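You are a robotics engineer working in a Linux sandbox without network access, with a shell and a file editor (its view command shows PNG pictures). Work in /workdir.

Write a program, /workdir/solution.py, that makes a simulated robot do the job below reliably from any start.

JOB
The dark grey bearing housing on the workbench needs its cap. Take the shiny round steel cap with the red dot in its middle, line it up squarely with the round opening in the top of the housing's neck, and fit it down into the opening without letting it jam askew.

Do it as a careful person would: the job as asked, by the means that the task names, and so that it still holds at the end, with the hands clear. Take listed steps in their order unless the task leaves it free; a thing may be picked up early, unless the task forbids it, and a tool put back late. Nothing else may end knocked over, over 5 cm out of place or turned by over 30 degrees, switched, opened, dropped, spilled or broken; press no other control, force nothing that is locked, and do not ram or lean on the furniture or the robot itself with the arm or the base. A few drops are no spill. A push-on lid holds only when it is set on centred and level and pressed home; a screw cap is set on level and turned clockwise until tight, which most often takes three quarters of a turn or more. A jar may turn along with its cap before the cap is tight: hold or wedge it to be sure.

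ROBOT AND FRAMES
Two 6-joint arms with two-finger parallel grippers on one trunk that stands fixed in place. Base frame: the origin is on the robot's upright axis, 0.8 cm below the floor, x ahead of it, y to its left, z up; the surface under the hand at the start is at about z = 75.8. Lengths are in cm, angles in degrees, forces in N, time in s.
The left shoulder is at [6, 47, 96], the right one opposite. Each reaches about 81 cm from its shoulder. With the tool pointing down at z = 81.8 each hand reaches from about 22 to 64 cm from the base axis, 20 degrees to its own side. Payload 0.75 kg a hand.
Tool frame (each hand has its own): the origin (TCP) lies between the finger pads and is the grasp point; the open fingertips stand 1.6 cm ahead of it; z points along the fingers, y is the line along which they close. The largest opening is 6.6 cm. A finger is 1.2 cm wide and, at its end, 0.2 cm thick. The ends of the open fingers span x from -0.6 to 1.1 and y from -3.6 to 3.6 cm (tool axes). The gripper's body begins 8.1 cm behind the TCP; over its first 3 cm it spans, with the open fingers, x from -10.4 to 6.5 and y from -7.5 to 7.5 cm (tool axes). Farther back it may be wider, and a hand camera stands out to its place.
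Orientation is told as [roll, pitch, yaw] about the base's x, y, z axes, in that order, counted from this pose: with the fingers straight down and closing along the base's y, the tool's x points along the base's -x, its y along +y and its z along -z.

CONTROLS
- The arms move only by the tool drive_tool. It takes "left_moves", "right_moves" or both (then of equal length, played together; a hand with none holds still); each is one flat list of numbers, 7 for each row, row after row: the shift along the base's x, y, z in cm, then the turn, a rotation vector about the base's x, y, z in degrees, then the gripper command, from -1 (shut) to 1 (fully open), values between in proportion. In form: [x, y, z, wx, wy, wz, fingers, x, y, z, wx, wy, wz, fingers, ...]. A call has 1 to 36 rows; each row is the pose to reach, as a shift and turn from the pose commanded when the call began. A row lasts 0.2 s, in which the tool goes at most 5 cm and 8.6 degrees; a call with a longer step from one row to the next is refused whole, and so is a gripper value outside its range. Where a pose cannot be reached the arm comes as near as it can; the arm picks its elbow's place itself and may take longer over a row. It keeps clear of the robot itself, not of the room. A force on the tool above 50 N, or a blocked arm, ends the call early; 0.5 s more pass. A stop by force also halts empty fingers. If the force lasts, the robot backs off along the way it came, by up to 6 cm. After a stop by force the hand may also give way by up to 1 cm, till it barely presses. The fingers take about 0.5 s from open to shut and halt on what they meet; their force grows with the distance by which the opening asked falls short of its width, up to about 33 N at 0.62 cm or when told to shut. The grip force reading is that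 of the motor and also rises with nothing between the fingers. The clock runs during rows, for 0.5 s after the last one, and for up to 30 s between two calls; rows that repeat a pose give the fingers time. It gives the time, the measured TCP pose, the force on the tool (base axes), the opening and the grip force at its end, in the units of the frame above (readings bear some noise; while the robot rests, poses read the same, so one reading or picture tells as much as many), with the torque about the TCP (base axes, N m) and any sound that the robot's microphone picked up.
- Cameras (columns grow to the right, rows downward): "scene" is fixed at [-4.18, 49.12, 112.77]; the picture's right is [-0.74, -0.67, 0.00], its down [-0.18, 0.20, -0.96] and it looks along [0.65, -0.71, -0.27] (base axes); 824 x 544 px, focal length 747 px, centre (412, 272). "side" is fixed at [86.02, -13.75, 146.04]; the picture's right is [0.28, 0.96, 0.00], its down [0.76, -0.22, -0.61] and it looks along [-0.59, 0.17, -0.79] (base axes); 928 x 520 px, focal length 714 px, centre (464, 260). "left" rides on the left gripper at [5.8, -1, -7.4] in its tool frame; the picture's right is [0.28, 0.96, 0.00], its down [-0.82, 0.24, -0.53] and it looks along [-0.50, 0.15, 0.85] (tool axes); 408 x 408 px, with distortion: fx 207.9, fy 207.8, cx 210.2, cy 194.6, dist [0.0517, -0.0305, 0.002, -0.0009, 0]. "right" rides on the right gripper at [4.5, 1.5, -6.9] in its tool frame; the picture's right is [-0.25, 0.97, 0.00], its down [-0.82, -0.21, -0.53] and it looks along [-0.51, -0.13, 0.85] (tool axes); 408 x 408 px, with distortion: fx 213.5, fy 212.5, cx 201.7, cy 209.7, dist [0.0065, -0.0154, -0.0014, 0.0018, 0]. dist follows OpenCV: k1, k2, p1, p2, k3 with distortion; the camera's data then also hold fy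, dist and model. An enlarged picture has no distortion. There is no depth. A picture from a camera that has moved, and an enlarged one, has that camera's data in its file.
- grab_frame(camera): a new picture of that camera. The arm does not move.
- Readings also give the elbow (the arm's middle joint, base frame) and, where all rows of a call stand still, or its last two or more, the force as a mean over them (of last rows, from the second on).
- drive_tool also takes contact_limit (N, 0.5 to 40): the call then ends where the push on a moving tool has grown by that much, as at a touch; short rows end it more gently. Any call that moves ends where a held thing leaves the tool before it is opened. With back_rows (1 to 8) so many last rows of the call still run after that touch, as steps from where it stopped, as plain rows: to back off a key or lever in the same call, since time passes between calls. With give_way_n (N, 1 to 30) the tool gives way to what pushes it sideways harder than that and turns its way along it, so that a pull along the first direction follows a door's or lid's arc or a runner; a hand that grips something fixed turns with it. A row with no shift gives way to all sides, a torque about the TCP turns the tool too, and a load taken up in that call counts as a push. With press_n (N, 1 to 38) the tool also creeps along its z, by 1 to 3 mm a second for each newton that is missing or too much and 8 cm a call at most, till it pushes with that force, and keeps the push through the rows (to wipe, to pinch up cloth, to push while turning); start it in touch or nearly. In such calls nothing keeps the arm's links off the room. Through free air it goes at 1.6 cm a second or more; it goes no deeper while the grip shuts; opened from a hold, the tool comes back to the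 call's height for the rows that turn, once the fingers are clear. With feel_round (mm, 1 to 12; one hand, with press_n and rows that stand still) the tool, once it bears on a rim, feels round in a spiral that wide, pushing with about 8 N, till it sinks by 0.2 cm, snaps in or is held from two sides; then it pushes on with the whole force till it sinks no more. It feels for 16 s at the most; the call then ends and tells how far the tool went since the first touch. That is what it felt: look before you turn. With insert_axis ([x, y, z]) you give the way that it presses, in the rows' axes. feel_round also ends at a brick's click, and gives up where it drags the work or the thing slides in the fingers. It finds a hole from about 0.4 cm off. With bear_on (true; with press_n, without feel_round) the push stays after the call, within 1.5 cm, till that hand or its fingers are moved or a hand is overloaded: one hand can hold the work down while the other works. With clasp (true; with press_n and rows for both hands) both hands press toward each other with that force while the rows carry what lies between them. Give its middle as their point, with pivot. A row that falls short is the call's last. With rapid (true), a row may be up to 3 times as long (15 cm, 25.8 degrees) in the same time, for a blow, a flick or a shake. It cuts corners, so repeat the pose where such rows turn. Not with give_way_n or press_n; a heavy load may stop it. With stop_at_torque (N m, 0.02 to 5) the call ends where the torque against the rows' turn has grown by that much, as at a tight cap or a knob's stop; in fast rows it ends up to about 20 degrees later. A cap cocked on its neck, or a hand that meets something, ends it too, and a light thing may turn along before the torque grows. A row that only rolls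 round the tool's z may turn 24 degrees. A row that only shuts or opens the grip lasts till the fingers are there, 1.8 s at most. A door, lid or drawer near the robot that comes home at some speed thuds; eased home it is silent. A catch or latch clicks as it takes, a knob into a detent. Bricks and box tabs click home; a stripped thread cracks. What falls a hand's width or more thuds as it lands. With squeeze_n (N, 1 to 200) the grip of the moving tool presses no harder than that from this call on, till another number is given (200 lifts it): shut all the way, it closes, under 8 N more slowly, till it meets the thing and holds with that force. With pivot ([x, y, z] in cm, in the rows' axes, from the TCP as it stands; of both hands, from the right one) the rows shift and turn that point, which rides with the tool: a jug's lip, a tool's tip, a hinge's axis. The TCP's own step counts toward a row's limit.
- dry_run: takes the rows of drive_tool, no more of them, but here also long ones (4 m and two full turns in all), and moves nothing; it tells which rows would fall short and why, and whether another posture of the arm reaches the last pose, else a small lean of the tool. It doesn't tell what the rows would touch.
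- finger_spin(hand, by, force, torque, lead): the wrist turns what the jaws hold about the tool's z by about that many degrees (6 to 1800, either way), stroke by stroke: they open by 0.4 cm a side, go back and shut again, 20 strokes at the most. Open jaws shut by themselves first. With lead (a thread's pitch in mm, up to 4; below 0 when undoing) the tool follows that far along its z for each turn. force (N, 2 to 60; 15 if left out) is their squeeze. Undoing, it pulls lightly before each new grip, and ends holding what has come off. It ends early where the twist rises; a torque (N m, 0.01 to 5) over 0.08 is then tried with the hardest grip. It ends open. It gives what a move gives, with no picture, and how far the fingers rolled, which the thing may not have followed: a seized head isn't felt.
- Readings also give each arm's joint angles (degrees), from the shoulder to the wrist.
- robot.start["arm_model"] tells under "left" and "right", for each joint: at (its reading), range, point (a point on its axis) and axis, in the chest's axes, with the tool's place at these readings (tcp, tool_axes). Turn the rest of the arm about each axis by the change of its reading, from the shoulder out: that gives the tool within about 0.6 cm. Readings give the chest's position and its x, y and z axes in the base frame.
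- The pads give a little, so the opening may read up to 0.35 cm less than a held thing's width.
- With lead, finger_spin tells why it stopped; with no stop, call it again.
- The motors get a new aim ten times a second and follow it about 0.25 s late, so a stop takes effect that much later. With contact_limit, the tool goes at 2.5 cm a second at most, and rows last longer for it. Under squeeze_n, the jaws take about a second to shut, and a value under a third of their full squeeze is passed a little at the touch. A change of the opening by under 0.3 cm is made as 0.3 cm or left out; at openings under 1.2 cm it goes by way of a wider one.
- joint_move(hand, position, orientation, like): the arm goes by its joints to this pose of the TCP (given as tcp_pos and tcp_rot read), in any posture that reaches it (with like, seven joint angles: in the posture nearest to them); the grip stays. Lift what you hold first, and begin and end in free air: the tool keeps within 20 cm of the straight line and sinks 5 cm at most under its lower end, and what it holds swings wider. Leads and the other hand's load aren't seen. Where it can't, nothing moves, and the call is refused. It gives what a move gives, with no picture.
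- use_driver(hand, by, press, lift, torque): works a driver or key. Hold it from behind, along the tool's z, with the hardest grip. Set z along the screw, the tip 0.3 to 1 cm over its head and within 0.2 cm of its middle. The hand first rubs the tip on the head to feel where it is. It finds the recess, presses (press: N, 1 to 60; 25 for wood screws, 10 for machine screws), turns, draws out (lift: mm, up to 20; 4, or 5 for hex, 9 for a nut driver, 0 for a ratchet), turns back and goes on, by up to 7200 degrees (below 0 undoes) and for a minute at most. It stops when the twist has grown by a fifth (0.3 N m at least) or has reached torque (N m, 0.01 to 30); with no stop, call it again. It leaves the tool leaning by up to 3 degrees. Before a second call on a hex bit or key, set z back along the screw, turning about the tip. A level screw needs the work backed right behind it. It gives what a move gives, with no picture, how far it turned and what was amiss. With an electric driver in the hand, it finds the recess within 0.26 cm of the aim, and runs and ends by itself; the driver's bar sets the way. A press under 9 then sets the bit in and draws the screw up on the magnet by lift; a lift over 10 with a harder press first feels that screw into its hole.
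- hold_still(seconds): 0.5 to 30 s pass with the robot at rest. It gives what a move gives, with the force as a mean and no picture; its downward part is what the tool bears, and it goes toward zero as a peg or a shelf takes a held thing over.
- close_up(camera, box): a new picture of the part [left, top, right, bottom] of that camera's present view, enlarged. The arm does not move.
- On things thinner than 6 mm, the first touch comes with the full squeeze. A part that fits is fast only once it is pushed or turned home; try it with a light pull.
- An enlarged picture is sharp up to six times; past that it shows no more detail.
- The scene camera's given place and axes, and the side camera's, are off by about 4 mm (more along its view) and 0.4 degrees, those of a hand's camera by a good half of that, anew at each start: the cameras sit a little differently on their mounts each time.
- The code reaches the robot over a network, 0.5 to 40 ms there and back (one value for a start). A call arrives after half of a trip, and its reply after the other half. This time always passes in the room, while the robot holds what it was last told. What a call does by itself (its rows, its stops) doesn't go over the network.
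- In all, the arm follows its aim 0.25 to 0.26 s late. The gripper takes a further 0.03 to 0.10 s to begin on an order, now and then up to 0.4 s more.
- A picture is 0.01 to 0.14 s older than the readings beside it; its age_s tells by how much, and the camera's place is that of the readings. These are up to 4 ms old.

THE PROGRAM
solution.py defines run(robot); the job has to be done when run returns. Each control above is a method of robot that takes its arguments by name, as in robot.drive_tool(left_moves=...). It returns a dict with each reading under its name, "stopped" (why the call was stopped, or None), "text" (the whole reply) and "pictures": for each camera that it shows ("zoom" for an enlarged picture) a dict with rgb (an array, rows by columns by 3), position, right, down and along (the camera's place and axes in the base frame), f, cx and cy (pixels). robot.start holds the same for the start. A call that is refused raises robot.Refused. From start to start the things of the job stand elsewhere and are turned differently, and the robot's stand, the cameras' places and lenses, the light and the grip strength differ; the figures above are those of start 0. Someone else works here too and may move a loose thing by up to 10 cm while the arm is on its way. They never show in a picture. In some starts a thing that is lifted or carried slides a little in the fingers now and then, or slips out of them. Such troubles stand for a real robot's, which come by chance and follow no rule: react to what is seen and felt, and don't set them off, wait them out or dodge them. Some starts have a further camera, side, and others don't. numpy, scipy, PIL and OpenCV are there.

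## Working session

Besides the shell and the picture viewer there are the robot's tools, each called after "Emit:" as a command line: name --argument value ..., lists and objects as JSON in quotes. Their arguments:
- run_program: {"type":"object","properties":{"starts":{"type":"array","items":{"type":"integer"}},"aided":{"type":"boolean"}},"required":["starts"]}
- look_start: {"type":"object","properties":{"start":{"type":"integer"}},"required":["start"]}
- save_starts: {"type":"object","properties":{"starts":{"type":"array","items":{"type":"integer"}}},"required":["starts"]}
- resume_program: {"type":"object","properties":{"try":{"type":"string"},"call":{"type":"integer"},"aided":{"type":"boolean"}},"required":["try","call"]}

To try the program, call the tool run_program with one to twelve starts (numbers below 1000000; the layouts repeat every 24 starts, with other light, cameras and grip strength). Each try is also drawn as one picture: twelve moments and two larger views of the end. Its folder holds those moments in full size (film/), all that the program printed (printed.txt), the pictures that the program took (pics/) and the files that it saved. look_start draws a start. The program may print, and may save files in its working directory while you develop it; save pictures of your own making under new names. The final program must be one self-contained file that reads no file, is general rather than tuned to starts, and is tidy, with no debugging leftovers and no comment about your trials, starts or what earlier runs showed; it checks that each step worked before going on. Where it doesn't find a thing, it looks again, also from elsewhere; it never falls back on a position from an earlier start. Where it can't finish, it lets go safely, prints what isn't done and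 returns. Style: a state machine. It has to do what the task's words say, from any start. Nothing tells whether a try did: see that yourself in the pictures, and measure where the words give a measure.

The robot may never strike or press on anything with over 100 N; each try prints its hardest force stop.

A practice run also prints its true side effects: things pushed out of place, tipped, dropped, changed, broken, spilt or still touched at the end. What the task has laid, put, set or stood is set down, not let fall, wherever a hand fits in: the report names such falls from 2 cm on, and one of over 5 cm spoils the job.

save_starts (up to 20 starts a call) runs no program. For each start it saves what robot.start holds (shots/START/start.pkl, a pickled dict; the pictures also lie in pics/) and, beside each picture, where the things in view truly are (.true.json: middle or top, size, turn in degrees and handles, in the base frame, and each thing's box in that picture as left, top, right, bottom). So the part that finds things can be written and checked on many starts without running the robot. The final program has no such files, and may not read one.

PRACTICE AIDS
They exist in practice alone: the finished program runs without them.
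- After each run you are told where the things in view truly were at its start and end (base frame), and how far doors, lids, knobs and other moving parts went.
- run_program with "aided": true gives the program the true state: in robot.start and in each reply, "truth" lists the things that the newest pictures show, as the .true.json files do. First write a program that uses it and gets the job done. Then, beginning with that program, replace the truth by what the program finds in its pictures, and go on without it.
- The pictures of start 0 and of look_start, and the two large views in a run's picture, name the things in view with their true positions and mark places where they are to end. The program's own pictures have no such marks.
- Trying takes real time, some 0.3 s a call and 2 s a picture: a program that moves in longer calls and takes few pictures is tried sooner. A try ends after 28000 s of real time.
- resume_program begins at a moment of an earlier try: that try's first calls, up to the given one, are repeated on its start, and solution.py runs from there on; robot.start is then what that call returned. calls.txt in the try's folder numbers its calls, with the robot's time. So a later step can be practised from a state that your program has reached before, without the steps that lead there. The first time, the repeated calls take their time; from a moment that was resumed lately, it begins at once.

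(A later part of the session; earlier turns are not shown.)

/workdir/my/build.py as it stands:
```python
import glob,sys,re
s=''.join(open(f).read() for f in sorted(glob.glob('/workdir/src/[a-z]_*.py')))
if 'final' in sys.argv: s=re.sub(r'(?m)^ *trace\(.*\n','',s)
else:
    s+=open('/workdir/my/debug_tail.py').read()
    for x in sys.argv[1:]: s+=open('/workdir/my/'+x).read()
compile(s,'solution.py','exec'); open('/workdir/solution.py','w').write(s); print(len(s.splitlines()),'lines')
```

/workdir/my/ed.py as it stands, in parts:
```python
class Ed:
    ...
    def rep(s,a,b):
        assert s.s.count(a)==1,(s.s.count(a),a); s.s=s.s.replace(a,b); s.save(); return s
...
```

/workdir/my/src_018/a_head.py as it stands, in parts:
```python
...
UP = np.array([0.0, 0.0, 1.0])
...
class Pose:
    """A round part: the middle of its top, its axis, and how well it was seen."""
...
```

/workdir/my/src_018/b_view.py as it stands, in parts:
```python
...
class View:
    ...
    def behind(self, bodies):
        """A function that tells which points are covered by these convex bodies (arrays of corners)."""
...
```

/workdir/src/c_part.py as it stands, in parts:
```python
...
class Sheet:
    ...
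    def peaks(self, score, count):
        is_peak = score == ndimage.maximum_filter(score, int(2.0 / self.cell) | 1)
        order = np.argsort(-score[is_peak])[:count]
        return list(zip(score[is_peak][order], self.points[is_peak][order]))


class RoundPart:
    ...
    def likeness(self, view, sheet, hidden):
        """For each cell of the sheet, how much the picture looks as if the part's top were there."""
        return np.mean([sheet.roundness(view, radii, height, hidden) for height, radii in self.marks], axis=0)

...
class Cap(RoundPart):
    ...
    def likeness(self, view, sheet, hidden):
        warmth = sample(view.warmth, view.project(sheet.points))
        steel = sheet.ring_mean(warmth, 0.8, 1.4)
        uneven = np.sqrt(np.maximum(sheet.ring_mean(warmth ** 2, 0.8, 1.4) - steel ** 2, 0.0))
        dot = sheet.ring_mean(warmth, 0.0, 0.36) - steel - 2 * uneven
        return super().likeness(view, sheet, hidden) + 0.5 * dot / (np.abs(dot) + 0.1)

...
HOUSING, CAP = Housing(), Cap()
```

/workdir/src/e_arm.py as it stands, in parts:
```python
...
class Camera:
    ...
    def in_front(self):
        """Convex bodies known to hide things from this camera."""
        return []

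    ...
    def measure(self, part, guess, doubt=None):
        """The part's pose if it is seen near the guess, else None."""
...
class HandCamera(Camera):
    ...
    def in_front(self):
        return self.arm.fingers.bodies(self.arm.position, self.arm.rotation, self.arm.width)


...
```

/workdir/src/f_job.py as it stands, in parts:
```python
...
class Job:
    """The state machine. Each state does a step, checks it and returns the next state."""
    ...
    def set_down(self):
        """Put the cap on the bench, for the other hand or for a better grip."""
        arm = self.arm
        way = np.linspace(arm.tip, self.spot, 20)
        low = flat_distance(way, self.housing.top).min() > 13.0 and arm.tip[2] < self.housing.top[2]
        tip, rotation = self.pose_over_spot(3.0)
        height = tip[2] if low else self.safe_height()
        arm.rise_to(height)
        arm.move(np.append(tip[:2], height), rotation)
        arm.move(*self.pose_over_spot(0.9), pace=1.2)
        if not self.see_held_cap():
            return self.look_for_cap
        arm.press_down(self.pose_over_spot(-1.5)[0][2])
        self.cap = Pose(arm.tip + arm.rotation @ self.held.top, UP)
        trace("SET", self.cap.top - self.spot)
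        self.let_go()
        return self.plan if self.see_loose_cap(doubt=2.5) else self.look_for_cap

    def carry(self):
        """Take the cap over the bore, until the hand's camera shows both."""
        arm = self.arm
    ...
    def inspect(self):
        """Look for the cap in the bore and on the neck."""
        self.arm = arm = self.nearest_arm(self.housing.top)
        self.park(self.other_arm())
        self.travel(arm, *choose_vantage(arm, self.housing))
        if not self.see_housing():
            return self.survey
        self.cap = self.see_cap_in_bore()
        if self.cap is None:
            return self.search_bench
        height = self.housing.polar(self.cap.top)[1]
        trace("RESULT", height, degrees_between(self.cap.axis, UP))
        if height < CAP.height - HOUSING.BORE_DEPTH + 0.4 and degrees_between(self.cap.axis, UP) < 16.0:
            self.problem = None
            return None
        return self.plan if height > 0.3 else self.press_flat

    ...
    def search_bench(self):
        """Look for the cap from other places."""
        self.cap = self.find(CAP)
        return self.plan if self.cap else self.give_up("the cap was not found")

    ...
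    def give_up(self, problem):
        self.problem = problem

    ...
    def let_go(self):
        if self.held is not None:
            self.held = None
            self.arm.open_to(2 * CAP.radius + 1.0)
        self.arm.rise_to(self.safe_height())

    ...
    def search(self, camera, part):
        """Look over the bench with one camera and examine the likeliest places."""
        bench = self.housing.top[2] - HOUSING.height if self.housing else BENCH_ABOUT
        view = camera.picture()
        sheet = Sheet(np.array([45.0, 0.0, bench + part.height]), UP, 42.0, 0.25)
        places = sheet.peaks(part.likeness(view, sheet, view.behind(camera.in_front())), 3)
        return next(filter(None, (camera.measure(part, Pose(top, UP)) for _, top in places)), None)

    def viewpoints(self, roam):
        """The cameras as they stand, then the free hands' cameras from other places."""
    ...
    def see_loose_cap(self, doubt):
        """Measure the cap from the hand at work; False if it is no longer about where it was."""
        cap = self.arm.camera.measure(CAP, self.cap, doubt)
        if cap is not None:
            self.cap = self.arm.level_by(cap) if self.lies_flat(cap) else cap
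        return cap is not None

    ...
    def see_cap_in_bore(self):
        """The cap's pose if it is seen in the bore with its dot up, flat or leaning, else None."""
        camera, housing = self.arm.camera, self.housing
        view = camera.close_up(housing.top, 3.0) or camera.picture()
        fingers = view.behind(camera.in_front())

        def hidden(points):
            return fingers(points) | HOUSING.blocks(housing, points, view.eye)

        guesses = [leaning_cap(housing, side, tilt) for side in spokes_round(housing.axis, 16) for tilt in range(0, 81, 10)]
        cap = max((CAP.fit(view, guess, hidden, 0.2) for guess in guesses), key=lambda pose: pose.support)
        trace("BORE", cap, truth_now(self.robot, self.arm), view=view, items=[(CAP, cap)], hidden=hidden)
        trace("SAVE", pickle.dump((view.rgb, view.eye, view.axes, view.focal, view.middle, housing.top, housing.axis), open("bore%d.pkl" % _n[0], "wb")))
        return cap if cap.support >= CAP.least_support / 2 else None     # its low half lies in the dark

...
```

```bash
cd /workdir; cat src/b_view.py src/c_part.py src/d_fingers.py; cat my/debug_tail.py; cat my/ed.py; cat my/x_drop.py
```

```text
# ---------------------------------------------------------------- pictures

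class View:
    """A picture with its camera."""

    def __init__(self, picture):
        self.rgb = np.asarray(picture["rgb"], np.float32)[..., :3]
        self.size = np.array(self.rgb.shape[1::-1])
        self.eye = np.array(picture["position"], float)
        self.axes = Rotation.from_matrix([picture["right"], picture["down"], picture["along"]]).as_matrix()
        self.focal = np.array([picture["f"], picture.get("fy", picture["f"])], float)
        self.middle = np.array([picture["cx"], picture["cy"]], float) - 0.5
        self.dist = np.array(picture.get("dist", np.zeros(5)), float)
        self._smooth = {}

    def depth(self, points):
        return (points - self.eye) @ self.axes[2]

    def pixels_per_cm(self, point):
        return self.focal[0] / max(self.depth(point), 1.0)

    def project(self, points):
        local = (points - self.eye) @ self.axes.T
        xy = local[..., :2] / np.maximum(local[..., 2:], 0.05)
        if self.dist.any():
            k1, k2, p1, p2, k3 = self.dist
            x, y = np.moveaxis(np.clip(xy, -3.0, 3.0), -1, 0)
            r2 = np.minimum(x * x + y * y, 2.5)
            gain = 1 + r2 * (k1 + r2 * (k2 + r2 * k3))
            xy = np.stack([x * gain + 2 * p1 * x * y + p2 * (r2 + 2 * x * x),
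                           y * gain + 2 * p2 * x * y + p1 * (r2 + 2 * y * y)], -1)
        return xy * self.focal + self.middle

    def shows(self, pixels, margin=2.0):
        return ((pixels >= margin) & (pixels <= self.size - 1 - margin)).all(-1)

    def behind(self, bodies):
        """A function that tells which points are covered by these convex bodies (arrays of corners)."""
        mask = np.zeros(self.rgb.shape[:2], np.uint8)
        for corners in bodies:
            cv2.fillConvexPoly(mask, cv2.convexHull(np.round(self.project(corners)).astype(np.int32)), 1)

        def hidden(points):
            u, v = np.moveaxis(np.clip(np.round(self.project(points)), 0, self.size - 1).astype(int), -1, 0)
            return mask[v, u] > 0
        return hidden

    def smooth(self, sigma):
        """The blurred picture on a scale that evens out contrast between dark and bright."""
        sigma = round(2 * sigma) / 2
        if sigma not in self._smooth:
            self._smooth[sigma] = cv2.GaussianBlur(np.log(self.rgb + 60.0), (0, 0), sigma)
        return self._smooth[sigma]

    @cached_property
    def warmth(self):
        """Red over green: near zero on steel and grey paint, high on wood and on the dot."""
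        rgb = cv2.GaussianBlur(self.rgb, (0, 0), 0.7)
        return (rgb[..., 0] - rgb[..., 1]) / (rgb[..., 0] + rgb[..., 1] + 30.0)


def sample(image, pixels):
    """Bilinear values of the image at an array of pixels of shape (rows, columns, 2)."""
    return cv2.remap(image, pixels.astype(np.float32), None, cv2.INTER_LINEAR, borderMode=cv2.BORDER_REPLICATE)


def outline_in(view, points, tangents):
    """Pixels of edge points, and the edges' normals in the picture."""
    pixels = view.project(points)
    along = unit(view.project(points + 0.01 * tangents) - pixels)
    return pixels, np.stack([along[..., 1], -along[..., 0]], -1)


def nearest_edges(view, pixels, normals, reach):
    """For each pixel, the signed distance along its normal to the likeliest edge, and a weight."""
    sigma = max(1.0, reach / 5)
    steps = np.linspace(-reach - 1, reach + 1, 2 * int(min(2 * reach, 14)) + 5)
    step = steps[1] - steps[0]
    line = pixels[:, None] + steps[None, :, None] * normals[:, None]
    side = 1.5 * sigma * np.stack([-normals[:, 1], normals[:, 0]], -1)[:, None]
    lanes = [sample(view.smooth(sigma), line + k * side) for k in (-1, 0, 1)]
    slope = np.gradient(sum(lanes) / 3, step, axis=1) * sigma
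    strength = np.linalg.norm(slope, axis=-1)
    skew = np.linalg.norm(lanes[2] - lanes[0], axis=-1)[:, 1:-1] / 3
    before, peak, after = strength[:, :-2], strength[:, 1:-1], strength[:, 2:]
    is_edge = (peak >= before) & (peak > after) & (peak > 0.012) & (peak > 2 * skew)
    offset = steps[1:-1] + 0.5 * step * (before - after) / np.minimum(before - 2 * peak + after, -1e-9) * is_edge
    weight = is_edge * peak / (peak + 0.03)
    best = np.argmax(weight * np.exp(-(offset / reach) ** 2), axis=1)
    rows = np.arange(len(pixels))
    return offset[rows, best], weight[rows, best]


def robust_step(design, offset, weight, scale, prior, prior_offset):
    """Least squares for design @ x = offset without the outliers, held by prior * (x - prior_offset) = 0."""
    x = np.zeros(design.shape[1])
    for spread in (2 * scale, scale, scale):
        w = weight / (1 + ((offset - design @ x) / spread) ** 2) ** 2 / scale ** 2
        x = np.linalg.solve(design.T @ (design * w[:, None]) + np.diag(prior ** 2),
                            design.T @ (w * offset) + prior ** 2 * prior_offset)
    return x


def edge_gradients(view, points, pixels, normals):
    """How far each edge moves along its normal, in pixels, per cm that its point moves."""
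    return np.stack([((view.project(points + 0.01 * e) - pixels) * normals).sum(-1) for e in np.eye(3)], -1) / 0.01


# ---------------------------------------------------------------- round parts

def nothing_hidden(points):
    return np.zeros(points.shape[:-1], bool)


class Sheet:
    """A square grid in a plane, onto which pictures are straightened."""

    def __init__(self, middle, axis, half, cell):
        steps = cell * np.arange(-round(half / cell), round(half / cell) + 1)
        first, second = across(axis)
        self.points = middle + steps[None, :, None] * first + steps[:, None, None] * second
        self.middle, self.axis, self.cell = middle, axis, cell

    def _spokes(self, radius):
        steps = self.cell * np.arange(-int(radius / self.cell) - 2, int(radius / self.cell) + 3)
        return steps[None, :] + 1j * steps[:, None]

    def ring_mean(self, values, inner, outer):
        radius = np.abs(self._spokes(outer))
        ring = ((radius >= inner) & (radius <= outer)).astype(np.float32)
        return cv2.filter2D(values, -1, ring / ring.sum())

    def roundness(self, view, radii, height, hidden):
        """For each cell, how well the picture's edges follow circles round it (1 at best)."""
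        points = self.points + height * self.axis
        pixels = view.project(points)
        image = sample(view.smooth(max(0.5, 0.5 * self.cell * view.pixels_per_cm(self.middle))), pixels)
        slope = (cv2.Sobel(image, -1, 1, 0) + 1j * cv2.Sobel(image, -1, 0, 1)) / 8
        grain = (slope ** 2).sum(-1) / ((np.abs(slope) ** 2).sum(-1) + 0.04 ** 2)
        grain = grain * (view.shows(pixels) & ~hidden(points))
        spokes = self._spokes(max(radii))
        ring = sum(np.exp(-((np.abs(spokes) - r) / self.cell) ** 2) / r for r in radii)
        pattern = np.exp(2j * np.angle(spokes)) * ring / ring.sum()
        return sum(cv2.filter2D(np.float32(part(grain)), -1, np.float32(part(pattern))) for part in (np.real, np.imag))

    def peaks(self, score, count):
        is_peak = score == ndimage.maximum_filter(score, int(2.0 / self.cell) | 1)
        order = np.argsort(-score[is_peak])[:count]
        return list(zip(score[is_peak][order], self.points[is_peak][order]))


class RoundPart:
    """A body of revolution. Heights count from its top."""

    CHAMFER = 0.1
    FACETS = 0.994      # mean radius of its many-sided outline over the radius of the corners
    circles = ()        # sharp edges: radius, height
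    beads = ()          # outlines of a raised round bead: radius, height, signed half thickness
    rings = ()          # solid rings: inner radius, outer radius, foot, top
    marks = ()          # what a coarse search goes by: height, radii

    def likeness(self, view, sheet, hidden):
        """For each cell of the sheet, how much the picture looks as if the part's top were there."""
        return np.mean([sheet.roundness(view, radii, height, hidden) for height, radii in self.marks], axis=0)

    def blocks(self, pose, points, eye, grow=-0.02):
        """Which points the part hides from the eye."""
        way = np.concatenate([np.arange(0.06, 1.0, 0.1), np.arange(1.0, 12.0, 0.3)])
        radius, height = pose.polar(points[..., None, :] + way[:, None] * unit(eye - points)[..., None, :])
        radius = radius / self.FACETS
        blocked = nothing_hidden(points)
        for inner, outer, foot, top in self.rings:
            wall = np.minimum(radius - inner, outer - radius) + grow
            face = np.minimum(height - foot, top - height) + grow
            blocked |= ((wall > 0) & (face > 0) & (wall + face > self.CHAMFER)).any(-1)
        return blocked

    def edges(self, pose, eye):
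        """Points on the edges that the eye can see, and their tangents."""
        spoke = spokes_round(pose.axis, 71)
        tangent = np.cross(pose.axis, spoke)
        points = [pose.top + self.FACETS * r * spoke + h * pose.axis for r, h in self.circles]
        for r, h, half in self.beads:
            core = pose.top + self.FACETS * r * spoke + h * pose.axis
            outline = core + half * unit(np.cross(tangent, eye - core))
            points.append(outline - np.minimum(pose.polar(outline)[1], 0.0)[:, None] * pose.axis)
        tangents = np.tile(tangent, (len(points), 1))
        points = np.concatenate(points)
        seen = ~self.blocks(pose, points, eye)
        return points[seen], tangents[seen]

    def _measure(self, view, pose, reach, hidden):
        points, tangents = self.edges(pose, view.eye)
        pixels, normals = outline_in(view, points, tangents)
        keep = view.shows(pixels) & ~hidden(points)
        if keep.sum() < 90:
            return None
        points, pixels, normals = points[keep], pixels[keep], normals[keep]
        return (points, pixels, normals) + nearest_edges(view, pixels, normals, reach)

    def fit(self, view, guess, hidden, first_reach):
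        """Pull the edges onto the picture's, searching less far (cm) in each round."""
        pose = Pose(guess.top, guess.axis)
        for reach_cm in np.geomspace(first_reach, 0.045, 7):
            reach = max(2.0, reach_cm * view.pixels_per_cm(pose.top))
            found = self._measure(view, pose, reach, hidden)
            if found is None:
                return pose
            points, pixels, normals, offset, weight = found
            by_shift = edge_gradients(view, points, pixels, normals)
            hinges = np.array(across(pose.axis))
            design = np.hstack([by_shift, np.cross(points - pose.top, by_shift) @ hinges.T])
            step = robust_step(design, offset, weight, reach / 2.5, np.array([0.5, 0.5, 0.5, 15, 15]), np.zeros(5))
            pose = Pose(pose.top + step[:3], turn(step[3:] @ hinges) @ pose.axis)
        slack = max(0.5, 0.022 * view.pixels_per_cm(pose.top))
        found = self._measure(view, pose, max(2.0, 2 * slack), hidden)
        if found is not None:
            offset, weight = found[3:]
            pose.support = float(np.mean(np.minimum(2 * weight, 1) * np.exp(-0.5 * (offset / slack) ** 2)))
        return pose

    def locate(self, view, guess, hidden, doubt):
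        """The best fit within about doubt (cm) of the guess."""
        sight = guess.top - view.eye
        fits = [self.fit(view, guess, hidden, reach) for reach in (0.1, 0.3)]
        for nearer in min(0.12, doubt / np.linalg.norm(sight)) * np.linspace(-1, 1, 7):
            sheet = Sheet(guess.top - nearer * sight, guess.axis, self.radius + doubt, self.radius / 25)
            top = sheet.peaks(self.likeness(view, sheet, hidden), 1)[0][1]
            fits.append(self.fit(view, Pose(top, guess.axis), hidden, 0.08 * self.radius))
        best = max(fits, key=lambda pose: pose.support)
        sight = best.top - view.eye
        for shift in (0.1 / self.radius * sight, 0.12 * view.axes[1]):
            fits += [self.fit(view, Pose(best.top + s * shift, best.axis), hidden, 0.12) for s in (-1, 1)]
        return max(fits, key=lambda pose: pose.support)


class Housing(RoundPart):
    name = "housing"
    radius = 5.0
    height = 7.2
    least_support = 0.36
    BORE_DEPTH = 5.6
    circles = ((2.1, -0.1), (2.2, 0.0), (2.6, 0.0), (2.7, -0.1), (2.7, -1.1), (2.1, -1.3), (4.2, -1.2),
               (4.3, -1.3), (4.3, -1.9), (4.9, -2.0), (5.0, -2.1), (6.8, -5.7))
    rings = ((2.1, 2.7, -1.2, 0.0), (2.1, 4.3, -2.0, -1.2), (2.1, 5.0, -5.65, -2.0), (-1.0, 6.8, -7.2, -5.65))
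    marks = ((0.0, (2.1,)), (0.0, (2.7,)), (-1.2, (4.25,)), (-2.0, (5.0,)), (-5.6, (6.8,)))

    def clearance(self, pose, points):
        """How far the points keep off the housing, its lugs included."""
        radius, height = pose.polar(points)
        steps = ((2.7, 0.0), (6.0, -1.1), (8.4, -5.5))
        return min(np.maximum(radius - r, height - h).min() for r, h in steps)


class Cap(RoundPart):
    name = "cap"
    radius = 2.0
    height = 1.2
    least_support = 0.5
    circles = ((0.4, 0.05), (1.9, 0.0), (2.0, -0.1), (2.0, -1.1))
    beads = ((1.63, 0.04, -0.085), (1.63, 0.04, 0.085))
    rings = ((-1.0, 2.0, -1.2, 0.0),)
    marks = ((0.0, (1.9,)),)

    def likeness(self, view, sheet, hidden):
        warmth = sample(view.warmth, view.project(sheet.points))
        steel = sheet.ring_mean(warmth, 0.8, 1.4)
        uneven = np.sqrt(np.maximum(sheet.ring_mean(warmth ** 2, 0.8, 1.4) - steel ** 2, 0.0))
        dot = sheet.ring_mean(warmth, 0.0, 0.36) - steel - 2 * uneven
        return super().likeness(view, sheet, hidden) + 0.5 * dot / (np.abs(dot) + 0.1)

    def fit(self, view, guess, hidden, first_reach):
        """A fit counts for less if there is no red in its middle."""
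        pose = super().fit(view, guess, hidden, first_reach)
        rings = pose.top + np.array([0.2, 1.0])[:, None, None] * spokes_round(pose.axis, 16)
        dot, steel = np.median(sample(view.warmth, view.project(rings)), axis=1)
        pose.support *= np.interp(dot - steel, [0.01, 0.05], [0.65, 1.0])
        return pose


HOUSING, CAP = Housing(), Cap()


# ---------------------------------------------------------------- fingers

TIP = np.array([0.3, 0.0, 1.6])     # between the fingertips, in the tool frame
TIP_HALF_WIDTH = 0.45
WIDEST = 6.6

# One finger, from the middle of its tip's inner edge; y points outward.
FINGER_EDGES = np.array([[[-1.877, 0.392, -4.04], [-0.448, -0.019, -0.027]],
                         [[-0.448, -0.019, -0.027], [0.449, -0.005, 0.023]],
                         [[0.512, 0.071, 0.147], [1.153, 1.530, -3.04]],
                         [[-0.096, 0.178, -1.657], [-0.929, 0.420, -4.04]]])
FINGER_HULL = np.array([[-0.5, -0.06, 0.05], [0.5, -0.06, 0.08], [0.56, 0.15, 0.2],
                        [-2.5, 0.5, -5.6], [1.6, 0.5, -5.6], [1.7, 2.7, -5.4], [-2.5, 2.7, -5.6]])


class Fingers:
    """Where the fingers truly are, as seen from the hand's camera, in the tool frame as read."""

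    def __init__(self):
        self.tip = TIP.copy()
        self.support = 0.0

    @staticmethod
    def _both(shape, width):
        return [(shape + [0.0, width / 2, 0.0]) * [1, side, 1] for side in (-1, 1)]

    def calibrate(self, view, position, rotation, width):
        """Fit the fingers' outlines in a picture of the hand's camera; keep the best fit so far."""
        ends = np.concatenate(self._both(FINGER_EDGES, width))
        share = np.linspace(0.08, 0.92, 18)[None, :, None]
        shape = (ends[:, :1] * (1 - share) + ends[:, 1:] * share).reshape(-1, 3) @ rotation.T + position
        tangents = np.repeat(unit(ends[:, 1] - ends[:, 0]), share.size, 0) @ rotation.T
        scale = view.pixels_per_cm(position + rotation @ TIP)
        for start in itertools.product((-0.5, 0.0, 0.5), (-0.5, 0.0, 0.5), (-0.8, 0.0, 0.8)):
            tip = TIP + start @ view.axes @ rotation
            for reach in np.maximum(2.0, scale * np.array([0.5, 0.5, 0.3, 0.3, 0.2, 0.12, 0.08, 0.05])):
                points = shape + rotation @ tip
                pixels, normals = outline_in(view, points, tangents)
                offset, weight = nearest_edges(view, pixels, normals, reach)
                weight = weight * view.shows(pixels)
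                design = edge_gradients(view, points, pixels, normals) @ rotation
                tip = tip + robust_step(design, offset, weight, reach / 2.5, np.full(3, 3.0), TIP - tip)
            found = np.minimum(2 * weight, 1) * np.exp(-0.5 * (offset / 0.6) ** 2)
            support = min(half.mean() for half in np.split(found, 2))
            if support > self.support and np.linalg.norm(tip - TIP) < 2.0:
                self.tip, self.support = tip, support

    def bodies(self, position, rotation, width):
        """The corners of both fingers in the base frame."""
        return [(hull + self.tip) @ rotation.T + position for hull in self._both(FINGER_HULL, width)]




# ---- development only
import os, pickle, time
np.set_printoptions(precision=2, suppress=True, linewidth=200)
_log = open("log.txt", "w"); _n = [0]; _link = []
_li = Arm._take
def _take(self, readings):
    _li(self, readings); _link[:] = [readings]
Arm._take = _take
_print = print
def print(*a, **k):
    if k: return _print(*a, **k)
    if a[0] == "state:": return _print(a[1][:6] if a[1][:4] != "look" else "L" + a[1][9:12], end=" ")
    _print(" ".join(str(x) for x in a)[:110])
def _fmt(a):
    if isinstance(a, Pose): return "P(%s %s s%.2f)" % (a.top, np.array2string(a.axis, precision=3), a.support)
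    if isinstance(a, (float, np.floating)): return "%.2f" % a
    if isinstance(a, (tuple, list)): return "(" + " ".join(_fmt(x) for x in a) + ")"
    return str(a)
def trace(*a, view=None, items=(), hidden=nothing_hidden, image=None):
    tag = ""
    if view is not None:
        image = (255 * (view.rgb / 255) ** .7).astype(np.uint8)
        for part, pose in items:
            P = part.edges(pose, view.eye)[0]
            px = np.round(view.project(P[~hidden(P)])); px = px[view.shows(px)].astype(int)
            image[px[:, 1], px[:, 0]] = (0, 255, 0)
    if image is not None:
        _n[0] += 1; tag = "#%d" % _n[0]
        cv2.imwrite("d%03d.jpg" % _n[0], np.uint8(image)[..., ::-1])
    r = _link[0]
    print("%.1f" % r["time"], *[_fmt(x) for x in a], tag, file=_log, flush=True)
def truth_now(robot, arm):
    if "truth" not in robot.start: return None
    r = robot.grab_frame(camera=arm.side)
    T = {t["name"]: t for t in r["truth"] if "centre" in t}; c = T.get("steel cap", {})
    return "| z%s t%s H%s fz%s lag%.1f" % (c.get("centre", "???")[2], c.get("tilt"), T.get("bearing housing", {}).get("centre", "???")[:2], _link[0][arm.side + "_ft_force"][2], arm._lag() - arm.free_lag)
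class Ed:
    def __init__(s,p): s.p='/workdir/src/'+p; s.s=open(s.p).read()
    def rep(s,a,b):
        assert s.s.count(a)==1,(s.s.count(a),a); s.s=s.s.replace(a,b); s.save(); return s
    def cut(s,a,b,new):
        i=s.s.index(a); j=s.s.index(b,i); s.s=s.s[:i]+new+s.s[j:]; s.save(); return s
    def save(s): open(s.p,'w').write(s.s)


_line_up = Job.line_up; _done = []
def line_up(self):
    if _done: return _line_up(self)
    _done.append(1)
    rng = np.random.default_rng(int(abs(self.robot.start["left_tcp_pos"][0]) * 1000) + 1)
    off = OFFS[int(round(abs(self.robot.start["left_tcp_pos"][0]) * 100)) % len(OFFS)]
    a = rng.uniform(-2.6, -0.6)
    tip, rotation = self.pose_in_bore(0.4 if off < 1 else 3.0)
    tip = tip + off * np.array([np.cos(a), np.sin(a), 0])
    self.arm.move(tip, rotation, pace=0.8); self.arm.settle(tip, rotation, 0.07, 0.2, 2, 8)
    print("DROP at", off)
    self.arm.open_to(5.0)
    return self.recover
Job.line_up = line_up
OFFS = [0.25, 0.45, 1.3, 3.0, 5.0, 7.0]
```

```bash
cd /workdir/my && python3 - <<'E'
from ed import Ed
e=Ed('f_job.py')
e.rep('''        self.let_go()
        return self.inspect

    def inspect(self):
        """Look for the cap in the bore and on the neck."""''','''        self.let_go()
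        return self.plan if self.see_loose_cap(doubt=1.0) else self.inspect

    def inspect(self):
        """Look down the bore to see how the cap lies in it."""''')
e.rep('''        return self.plan if height > 0.3 else self.press_flat''','''        return self.press_flat''')
e.rep('''self.give_up("the cap was not found")''','''self.give_up("the cap is not seen, dot up, in the bore or on the bench")''')
e.rep('''        places = sheet.peaks(part.likeness(view, sheet, view.behind(camera.in_front())), 3)
        return next(filter(None, (camera.measure(part, Pose(top, UP)) for _, top in places)), None)''','''        places = sheet.peaks(part.likeness(view, sheet, view.behind(camera.in_front())), 3)
        if part is CAP:
            places.append(self.housing.top + CAP.height * UP)
        return next(filter(None, (camera.measure(part, Pose(top, UP)) for top in places)), None)''')
e.rep('''"""Look over the bench with one camera and examine the likeliest places."""''','''"""Look over the bench with one camera and examine the likeliest places; for the cap, the neck too."""''')
e.rep('''cap.support >= CAP.least_support / 2 else None     # its low half lies in the dark''','''cap.support >= 0.75 * CAP.least_support else None     # part of it lies in the dark''')
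c=Ed('c_part.py')
c.rep('''        return list(zip(score[is_peak][order], self.points[is_peak][order]))''','''        return list(self.points[is_peak][order])''')
c.rep('''hidden), 1)[0][1]''','''hidden), 1)[0]''')
E
cat > /workdir/my/x_noside.py <<'E'


_ji = Job.__init__
def _init(self, robot):
    _ji(self, robot); self.fixed = [c for c in self.fixed if c.name != "side"]
Job.__init__ = _init
E
grep -n "peaks" /workdir/src/*.py; cd /workdir; python3 my/build.py x_noside.py
```

```text
/workdir/src/c_part.py:38:    def peaks(self, score, count):
/workdir/src/c_part.py:120:            top = sheet.peaks(self.likeness(view, sheet, hidden), 1)[0]
/workdir/src/f_job.py:456:        places = sheet.peaks(part.likeness(view, sheet, view.behind(camera.in_front())), 3)
1314 lines
```

Emit:
run_program --starts '[32,33,34,35,36,37,38,39,40,41,42,43]' --aided true

```text
start 32: the program ran to its end; ended at 109 s after 97 calls; force stops 0; side effects: none; picture: runs/045_start32/film.png
truly, at the start (base frame, cm): steel cap middle [45.1, -12.2, 75.0], turned 94.0 degrees; bearing housing bore top [42.9, 8.1, 75.9], turned 88.0 degrees; bearing housing middle [42.9, 8.1, 78.0], turned 88.0 degrees; combination pliers middle [55.6, 3.0, 75.1], turned 84.0 degrees; combination pliers handle middle [57.4, 2.9, 75.1], turned to 0.0 degrees (shut 0.0, open 32.0); bent washer's raised half middle [62.9, 23.5, 74.6], turned to 0.0 degrees (shut 0.0, open 30.0); bent washer middle [63.0, 24.9, 74.6], turned 88.0 degrees; tied copper hank middle [70.5, 15.9, 75.5], turned 163.0 degrees; tied copper hank middle [67.7, -6.0, 75.8], turned 103.0 degrees
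truly, at the end (base frame, cm): steel cap middle [42.9, 8.0, 76.6], turned 118.0 degrees; bearing housing bore top [42.9, 8.1, 75.9], turned 88.0 degrees; bearing housing middle [42.9, 8.1, 78.0], turned 88.0 degrees; long screwdriver middle [51.2, -39.2, 75.4], turned 96.0 degrees; steel hammer middle [52.7, 35.9, 75.7], turned 50.0 degrees
truly, parts that move: combination pliers handle turns from 0 (shut) to 32 (open) degrees: 0 at the start, 0 to 0 on the way, 0 at the end; bent washer's raised half turns from 0 (shut) to 30 (open) degrees: 0 at the start, 0 to 0 on the way, 0 at the end
survey plan choose approa grasp set_do plan approa grasp carry line_u insert releas inspec Done: the cap lies level at the bottom of the bore.

start 33: the program ran to its end; ended at 127 s after 136 calls; force stops 0; side effects: none; picture: runs/045_start33/film.png
truly, at the start (base frame, cm): steel cap middle [45.4, -16.7, 76.3], turned 92.0 degrees; bearing housing bore top [44.1, 3.7, 77.2], turned 86.0 degrees; bearing housing middle [44.1, 3.7, 79.3], turned 86.0 degrees; combination pliers middle [56.2, -2.3, 76.4], turned 95.0 degrees; combination pliers handle middle [58.0, -2.0, 76.4], turned to 0.0 degrees (shut 0.0, open 32.0); bent washer's raised half middle [62.3, 24.3, 75.9], turned to 0.0 degrees (shut 0.0, open 30.0); bent washer middle [62.2, 25.7, 75.9], turned 95.0 degrees
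truly, at the end (base frame, cm): steel cap middle [44.0, 3.7, 77.9], turned 101.0 degrees; bearing housing bore top [44.1, 3.7, 77.2], turned 86.0 degrees; bearing housing middle [44.1, 3.7, 79.3], turned 86.0 degrees; steel hammer middle [53.7, 29.0, 77.2], turned 49.0 degrees; bent washer middle [62.2, 25.7, 75.9], turned 95.0 degrees; bent washer's raised half middle [62.3, 24.3, 75.9], turned to 0.0 degrees (shut 0.0, open 30.0); long screwdriver middle [53.3, -45.6, 76.7], turned 99.0 degrees
truly, parts that move: combination pliers handle turns from 0 (shut) to 32 (open) degrees: 0 at the start, 0 to 0 on the way, 0 at the end; bent washer's raised half turns from 0 (shut) to 30 (open) degrees: 0 at the start, 0 to 0 on the way, 0 at the end; scrap scale tare button slides from 0 (shut) to 2 (open) mm: -0 at the start, -0 to -0 on the way, -0 at the end
survey plan approa grasp carry line_u insert line_u insert line_u insert releas interrupted: stopped in row 3 (right hand): the held thing left the tool; the commanded pose is now the measur
recove Lcap survey inspec Done: the cap lies level at the bottom of the bore.

start 34: the program ran to its end; ended at 67 s after 66 calls; force stops 0; side effects: none; picture: runs/045_start34/film.png
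truly, at the start (base frame, cm): steel cap middle [44.4, 3.1, 76.0], turned 94.0 degrees; bearing housing middle [41.2, 22.1, 79.0], turned 90.0 degrees; bent washer middle [60.7, 41.0, 75.6], turned 146.0 degrees; bent washer's raised half middle [61.9, 40.2, 75.6], turned to 0.0 degrees (shut 0.0, open 30.0); combination pliers middle [54.0, 20.6, 76.1], turned 87.0 degrees; combination pliers handle middle [55.8, 20.6, 76.1], turned to 0.0 degrees (shut 0.0, open 32.0); steel hammer middle [55.0, 47.5, 76.9], turned 87.0 degrees; tied copper hank middle [67.0, 31.5, 76.4], turned 114.0 degrees; tied copper hank middle [67.1, 9.4, 76.8], turned 105.0 degrees; copper scrap tray middle [72.6, 3.1, 78.4], turned 95.0 degrees; long screwdriver middle [57.0, -28.1, 76.4], turned 116.0 degrees
truly, at the end (base frame, cm): steel cap middle [41.2, 22.0, 77.6], turned 115.0 degrees; bearing housing bore top [41.2, 22.1, 77.0], turned 90.0 degrees; bearing housing middle [41.2, 22.1, 79.0], turned 90.0 degrees; combination pliers middle [54.0, 20.6, 76.1], turned 87.0 degrees; combination pliers handle middle [55.8, 20.6, 76.1], turned to 0.0 degrees (shut 0.0, open 32.0); long screwdriver middle [57.0, -28.1, 76.4], turned 116.0 degrees; bent washer middle [60.7, 41.0, 75.6], turned 146.0 degrees; bent washer's raised half middle [61.9, 40.2, 75.6], turned to 0.0 degrees (shut 0.0, open 30.0); steel hammer middle [55.0, 47.5, 76.9], turned 87.0 degrees; tied copper hank middle [67.0, 31.5, 76.4], turned 114.0 degrees
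truly, parts that move: bent washer's raised half turns from 0 (shut) to 30 (open) degrees: 0 at the start, 0 to 0 on the way, 0 at the end; combination pliers handle turns from 0 (shut) to 32 (open) degrees: 0 at the start, 0 to 0 on the way, 0 at the end
survey plan approa Lcap survey plan approa grasp carry line_u insert releas inspec Done: the cap lies level at the bottom of the bore.

start 35: the program ran to its end; ended at 106 s after 106 calls; force stops 0; side effects: none; picture: runs/045_start35/film.png
truly, at the start (base frame, cm): steel cap middle [45.4, -10.7, 76.2], turned 90.0 degrees; bearing housing bore top [42.0, 8.0, 77.1], turned 91.0 degrees; bearing housing middle [42.0, 8.0, 79.2], turned 91.0 degrees; combination pliers middle [53.0, 2.7, 76.3], turned 71.0 degrees; combination pliers handle middle [54.7, 2.2, 76.3], turned to 0.0 degrees (shut 0.0, open 32.0); steel hammer middle [51.8, 27.2, 77.1], turned 108.0 degrees; bent washer middle [63.8, 29.6, 75.8], turned 125.0 degrees; bent washer's raised half middle [64.6, 28.5, 75.8], turned to 0.0 degrees (shut 0.0, open 30.0); tied copper hank middle [70.6, 13.6, 76.6], turned 108.0 degrees
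truly, at the end (base frame, cm): steel cap middle [42.1, 8.0, 77.8], turned 112.0 degrees; bearing housing bore top [42.0, 8.0, 77.1], turned 91.0 degrees; steel hammer middle [51.8, 27.2, 77.1], turned 108.0 degrees; bearing housing middle [42.0, 8.0, 79.2], turned 91.0 degrees; long screwdriver middle [54.1, -36.3, 76.6], turned 82.0 degrees; bent washer middle [63.8, 29.6, 75.8], turned 125.0 degrees; combination pliers middle [53.0, 2.7, 76.3], turned 71.0 degrees; bent washer's raised half middle [64.6, 28.5, 75.8], turned to 0.0 degrees (shut 0.0, open 30.0); combination pliers handle middle [54.7, 2.2, 76.3], turned to 0.0 degrees (shut 0.0, open 32.0)
truly, parts that move: combination pliers handle turns from 0 (shut) to 32 (open) degrees: 0 at the start, 0 to 0 on the way, 0 at the end; bent washer's raised half turns from 0 (shut) to 30 (open) degrees: 0 at the start, 0 to 0 on the way, 0 at the end
survey plan choose approa grasp set_do plan approa grasp carry line_u insert releas inspec Done: the cap lies level at the bottom of the bore.

start 36: the program ran to its end; ended at 106 s after 91 calls; force stops 0; side effects: none; picture: runs/045_start36/film.png
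truly, at the start (base frame, cm): steel cap middle [50.1, -7.3, 75.4], turned 88.0 degrees; bearing housing bore top [48.0, 12.9, 76.4], turned 84.0 degrees; bearing housing middle [48.0, 12.9, 78.4], turned 84.0 degrees; combination pliers middle [60.1, 7.9, 75.5], turned 57.0 degrees; combination pliers handle middle [61.6, 7.0, 75.5], turned to 0.0 degrees (shut 0.0, open 32.0)
truly, at the end (base frame, cm): steel cap middle [48.0, 12.9, 77.0], turned 156.0 degrees; bearing housing bore top [48.0, 12.9, 76.4], turned 84.0 degrees; bearing housing middle [48.0, 12.9, 78.4], turned 84.0 degrees; long screwdriver middle [53.1, -36.4, 75.8], turned 97.0 degrees
truly, parts that move: combination pliers handle turns from 0 (shut) to 32 (open) degrees: 0 at the start, 0 to 0 on the way, 0 at the end; bent washer's raised half turns from 0 (shut) to 30 (open) degrees: 0 at the start, 0 to 0 on the way, 0 at the end; scrap scale tare button slides from 0 (shut) to 2 (open) mm: -0 at the start, -0 to -0 on the way, -0 at the end
survey plan choose approa grasp set_do plan approa grasp carry line_u insert releas inspec Done: the cap lies level at the bottom of the bore.

start 37: the program ran to its end; ended at 114 s after 109 calls; force stops 0; side effects: none; picture: runs/045_start37/film.png
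truly, at the start (base frame, cm): steel cap middle [44.5, -7.1, 75.3], turned 90.0 degrees; bearing housing bore top [44.7, 10.8, 76.2], turned 86.0 degrees; bearing housing middle [44.7, 10.8, 78.3], turned 86.0 degrees; bent washer middle [58.3, 26.1, 74.9], turned 125.0 degrees; bent washer's raised half middle [59.1, 25.0, 74.9], turned to 0.0 degrees (shut 0.0, open 30.0); combination pliers middle [56.5, 7.1, 75.4], turned 73.0 degrees; combination pliers handle middle [58.3, 6.7, 75.4], turned to 0.0 degrees (shut 0.0, open 32.0); steel hammer middle [57.4, 39.3, 76.2], turned 63.0 degrees; tied copper hank middle [66.7, -4.6, 76.1], turned 94.0 degrees; tied copper hank middle [73.5, 13.7, 75.9], turned 111.0 degrees
truly, at the end (base frame, cm): steel cap middle [44.7, 10.7, 76.9], turned 120.0 degrees; bearing housing bore top [44.7, 10.8, 76.2], turned 86.0 degrees; bearing housing middle [44.7, 10.8, 78.3], turned 86.0 degrees; bent washer middle [58.3, 26.1, 74.9], turned 125.0 degrees; long screwdriver middle [49.1, -41.0, 75.7], turned 117.0 degrees; bent washer's raised half middle [59.1, 25.0, 74.9], turned to 0.0 degrees (shut 0.0, open 30.0); combination pliers middle [56.5, 7.1, 75.4], turned 73.0 degrees; steel hammer middle [57.4, 39.3, 76.2], turned 63.0 degrees; scrap scale tare button middle [61.9, -46.2, 76.6], slid to -0.0 (shut 0.0, open 0.2)
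truly, parts that move: bent washer's raised half turns from 0 (shut) to 30 (open) degrees: 0 at the start, 0 to 0 on the way, 0 at the end; combination pliers handle turns from 0 (shut) to 32 (open) degrees: 0 at the start, 0 to 0 on the way, 0 at the end; scrap scale tare button slides from 0 (shut) to 2 (open) mm: -0 at the start, -0 to -0 on the way, -0 at the end
survey plan choose approa grasp set_do plan approa grasp carry line_u insert releas inspec Done: the cap lies level at the bottom of the bore.

start 38: the program ran to its end; ended at 76 s after 64 calls; force stops 0; side effects: none; picture: runs/045_start38/film.png
truly, at the start (base frame, cm): steel cap middle [46.1, -18.0, 76.0], turned 83.0 degrees; bearing housing bore top [46.8, 1.9, 76.9], turned 87.0 degrees; bearing housing middle [46.8, 1.9, 79.0], turned 87.0 degrees; bent washer's raised half middle [58.5, 14.8, 75.6], turned to 0.0 degrees (shut 0.0, open 30.0); bent washer middle [59.6, 15.6, 75.6], turned 37.0 degrees; combination pliers middle [58.4, -4.9, 76.1], turned 93.0 degrees; combination pliers handle middle [60.1, -4.7, 76.1], turned to 0.0 degrees (shut 0.0, open 32.0); steel hammer middle [51.2, 27.5, 76.9], turned 57.0 degrees; tied copper hank middle [69.8, -13.2, 76.8], turned 99.0 degrees; long screwdriver middle [51.7, -46.5, 76.4], turned 65.0 degrees; tied copper hank middle [72.1, 11.5, 76.6], turned 103.0 degrees
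truly, at the end (base frame, cm): steel cap middle [46.8, 2.0, 77.6], turned 94.0 degrees; bearing housing bore top [46.8, 1.9, 76.9], turned 87.0 degrees; steel hammer middle [51.2, 27.5, 76.9], turned 57.0 degrees; long screwdriver middle [51.7, -46.5, 76.4], turned 65.0 degrees; bearing housing middle [46.8, 1.9, 79.0], turned 87.0 degrees; bent washer's raised half middle [58.5, 14.8, 75.6], turned to 0.0 degrees (shut 0.0, open 30.0); bent washer middle [59.6, 15.6, 75.6], turned 37.0 degrees
truly, parts that move: bent washer's raised half turns from 0 (shut) to 30 (open) degrees: 0 at the start, 0 to 0 on the way, 0 at the end; combination pliers handle turns from 0 (shut) to 32 (open) degrees: 0 at the start, 0 to 0 on the way, 0 at the end
survey plan approa grasp carry line_u insert releas inspec Done: the cap lies level at the bottom of the bore.

start 39: the program ran to its end; ended at 126 s after 116 calls; force stops 0; side effects: none; picture: runs/045_start39/film.png
truly, at the start (base frame, cm): 
truly, at the end (base frame, cm): steel cap middle [44.6, 9.6, 77.8], turned 71.0 degrees; bearing housing bore top [44.6, 9.6, 77.2], turned 88.0 degrees; bearing housing middle [44.6, 9.6, 79.2], turned 88.0 degrees; steel hammer middle [52.5, 32.1, 77.0], turned 58.0 degrees; long screwdriver middle [53.5, -38.8, 76.6], turned 95.0 degrees; bent washer's raised half middle [62.3, 26.9, 75.9], turned to 0.0 degrees (shut 0.0, open 30.0); bent washer middle [63.2, 28.0, 75.9], turned 52.0 degrees; scrap scale tare button middle [62.9, -47.2, 77.5], slid to -0.0 (shut 0.0, open 0.2)
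truly, parts that move: bent washer's raised half turns from 0 (shut) to 30 (open) degrees: 0 at the start, 0 to 0 on the way, 0 at the end; combination pliers handle turns from 0 (shut) to 32 (open) degrees: 0 at the start, 0 to 0 on the way, 0 at the end; scrap scale tare button slides from 0 (shut) to 2 (open) mm: -0 at the start, -0 to -0 on the way, -0 at the end
survey plan choose approa grasp set_do plan approa Lcap survey plan approa grasp carry line_u insert releas inspec Done: the cap lies level at the bottom of the bore.

start 40: the program ran to its end; ended at 199 s after 226 calls; force stops 0; side effects: none; picture: runs/045_start40/film.png
truly, at the start (base frame, cm): steel cap middle [34.7, -15.4, 76.2], turned 89.0 degrees; bearing housing bore top [33.0, 5.2, 77.2], turned 89.0 degrees; bearing housing middle [33.0, 5.2, 79.2], turned 89.0 degrees; combination pliers middle [45.8, 1.7, 76.4], turned 74.0 degrees; combination pliers handle middle [47.6, 1.3, 76.4], turned to 0.0 degrees (shut 0.0, open 32.0); tied copper hank middle [57.6, -8.7, 77.0], turned 103.0 degrees; tied copper hank middle [57.8, 11.8, 76.7], turned 89.0 degrees; bent washer's raised half middle [48.2, 26.0, 75.9], turned to 0.0 degrees (shut 0.0, open 30.0); copper scrap tray middle [62.8, -15.8, 78.4], turned 93.0 degrees; bent washer middle [49.0, 27.1, 75.9], turned 57.0 degrees; long screwdriver middle [41.0, -41.2, 76.6], turned 111.0 degrees; tied copper hank middle [67.0, -23.9, 77.0], turned 168.0 degrees; steel hammer middle [39.2, 29.1, 77.0], turned 104.0 degrees; long steel drift middle [75.2, -24.1, 81.7], turned 93.0 degrees
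truly, at the end (base frame, cm): steel cap middle [32.9, 5.1, 77.8], turned 108.0 degrees; bearing housing bore top [33.0, 5.1, 77.2], turned 89.0 degrees; steel hammer middle [39.2, 29.1, 77.0], turned 104.0 degrees; bent washer's raised half middle [48.2, 26.0, 75.9], turned to 0.0 degrees (shut 0.0, open 30.0); bent washer middle [49.0, 27.1, 75.9], turned 57.0 degrees; bearing housing middle [33.0, 5.1, 79.2], turned 89.0 degrees; long screwdriver middle [41.0, -41.2, 76.6], turned 111.0 degrees; combination pliers middle [45.8, 1.7, 76.4], turned 74.0 degrees; tied copper hank middle [57.8, 11.8, 76.7], turned 89.0 degrees; combination pliers handle middle [47.6, 1.3, 76.4], turned to 0.0 degrees (shut 0.0, open 32.0); tied copper hank middle [57.6, -8.7, 77.0], turned 103.0 degrees; copper scrap tray middle [62.8, -15.8, 78.4], turned 93.0 degrees
truly, parts that move: combination pliers handle turns from 0 (shut) to 32 (open) degrees: 0 at the start, 0 to 0 on the way, 0 at the end; bent washer's raised half turns from 0 (shut) to 30 (open) degrees: 0 at the start, 0 to 0 on the way, 0 at the end
survey plan approa Lcap survey plan approa grasp carry line_u insert line_u insert releas inspec Done: the cap lies level at the bottom of the bore.

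start 41: the program ran to its end; ended at 119 s after 116 calls; force stops 0; side effects: none; picture: runs/045_start41/film.png
truly, at the start (base frame, cm): steel cap middle [48.3, -12.9, 76.3], turned 90.0 degrees; bearing housing bore top [49.4, 7.9, 77.2], turned 78.0 degrees; bearing housing middle [49.4, 7.9, 79.3], turned 78.0 degrees; combination pliers middle [60.7, 0.9, 76.4], turned 75.0 degrees; long screwdriver middle [52.6, -40.9, 76.7], turned 76.0 degrees; combination pliers handle middle [62.4, 0.5, 76.4], turned to 0.0 degrees (shut 0.0, open 32.0); tied copper hank middle [70.3, -12.1, 77.0], turned 91.0 degrees; copper scrap tray middle [74.0, -19.3, 78.3], turned 81.0 degrees
truly, at the end (base frame, cm): steel cap middle [49.4, 7.8, 77.9], turned 126.0 degrees; bearing housing bore top [49.4, 7.9, 77.2], turned 78.0 degrees; bearing housing middle [49.4, 7.9, 79.3], turned 78.0 degrees; long screwdriver middle [52.6, -40.9, 76.7], turned 76.0 degrees; steel hammer middle [58.0, 32.2, 77.3], turned 89.0 degrees
truly, parts that move: combination pliers handle turns from 0 (shut) to 32 (open) degrees: 0 at the start, 0 to 0 on the way, 0 at the end; bent washer's raised half turns from 0 (shut) to 30 (open) degrees: 0 at the start, 0 to 0 on the way, 0 at the end; scrap scale tare button slides from 0 (shut) to 2 (open) mm: -0 at the start, -0 to -0 on the way, -0 at the end
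survey plan choose approa grasp set_do plan approa grasp carry line_u insert interrupted: stopped in row 1 (left hand): the held thing left the tool; the commanded pose is now the measure
recove Lcap survey inspec Done: the cap lies level at the bottom of the bore.

start 42: the program ran to its end; ended at 52 s after 48 calls; force stops 0; side effects: none; picture: runs/045_start42/film.png
truly, at the start (base frame, cm): steel cap middle [44.4, -1.6, 75.5], turned 95.0 degrees; bearing housing bore top [44.2, 17.0, 76.4], turned 88.0 degrees; bearing housing middle [44.2, 17.0, 78.5], turned 88.0 degrees; combination pliers middle [54.9, 8.9, 75.6], turned 83.0 degrees; combination pliers handle middle [56.7, 8.8, 75.6], turned to 0.0 degrees (shut 0.0, open 32.0)
truly, at the end (base frame, cm): steel cap middle [44.2, 17.0, 77.1], turned 108.0 degrees; bearing housing bore top [44.2, 17.0, 76.4], turned 88.0 degrees; bearing housing middle [44.2, 17.0, 78.5], turned 88.0 degrees; long screwdriver middle [49.4, -28.5, 75.8], turned 110.0 degrees; steel hammer middle [50.5, 40.1, 76.4], turned 92.0 degrees; combination pliers middle [54.9, 8.9, 75.6], turned 83.0 degrees; combination pliers handle middle [56.7, 8.8, 75.6], turned to 0.0 degrees (shut 0.0, open 32.0); bent washer middle [62.6, 37.7, 75.1], turned 139.0 degrees; bent washer's raised half middle [63.6, 36.8, 75.1], turned to 0.0 degrees (shut 0.0, open 30.0)
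truly, parts that move: combination pliers handle turns from 0 (shut) to 32 (open) degrees: 0 at the start, 0 to 0 on the way, 0 at the end; bent washer's raised half turns from 0 (shut) to 30 (open) degrees: 0 at the start, 0 to 0 on the way, 0 at the end
survey plan approa grasp carry line_u insert releas inspec Done: the cap lies level at the bottom of the bore.

start 43: the program ran to its end; ended at 130 s after 134 calls; force stops 0; side effects: none; picture: runs/045_start43/film.png
truly, at the start (base frame, cm): steel cap middle [52.4, -3.2, 76.2], turned 89.0 degrees; bearing housing bore top [51.1, 16.8, 77.2], turned 93.0 degrees; bearing housing middle [51.1, 16.8, 79.2], turned 93.0 degrees; combination pliers middle [63.2, 12.4, 76.3], turned 60.0 degrees; combination pliers handle middle [64.8, 11.6, 76.3], turned to 0.0 degrees (shut 0.0, open 32.0); steel hammer middle [61.1, 37.5, 77.2], turned 84.0 degrees
truly, at the end (base frame, cm): steel cap middle [51.2, 16.9, 77.8], turned 130.0 degrees; bearing housing bore top [51.1, 16.8, 77.2], turned 93.0 degrees; bearing housing middle [51.1, 16.8, 79.2], turned 93.0 degrees; steel hammer middle [61.1, 37.5, 77.2], turned 84.0 degrees; long screwdriver middle [60.2, -36.5, 76.6], turned 119.0 degrees
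truly, parts that move: combination pliers handle turns from 0 (shut) to 32 (open) degrees: 0 at the start, 0 to 0 on the way, 0 at the end; bent washer's raised half turns from 0 (shut) to 30 (open) degrees: 0 at the start, 0 to 0 on the way, 0 at the end
survey plan choose approa grasp set_do plan approa grasp carry line_u insert releas inspec Done: the cap lies level at the bottom of the bore.
```

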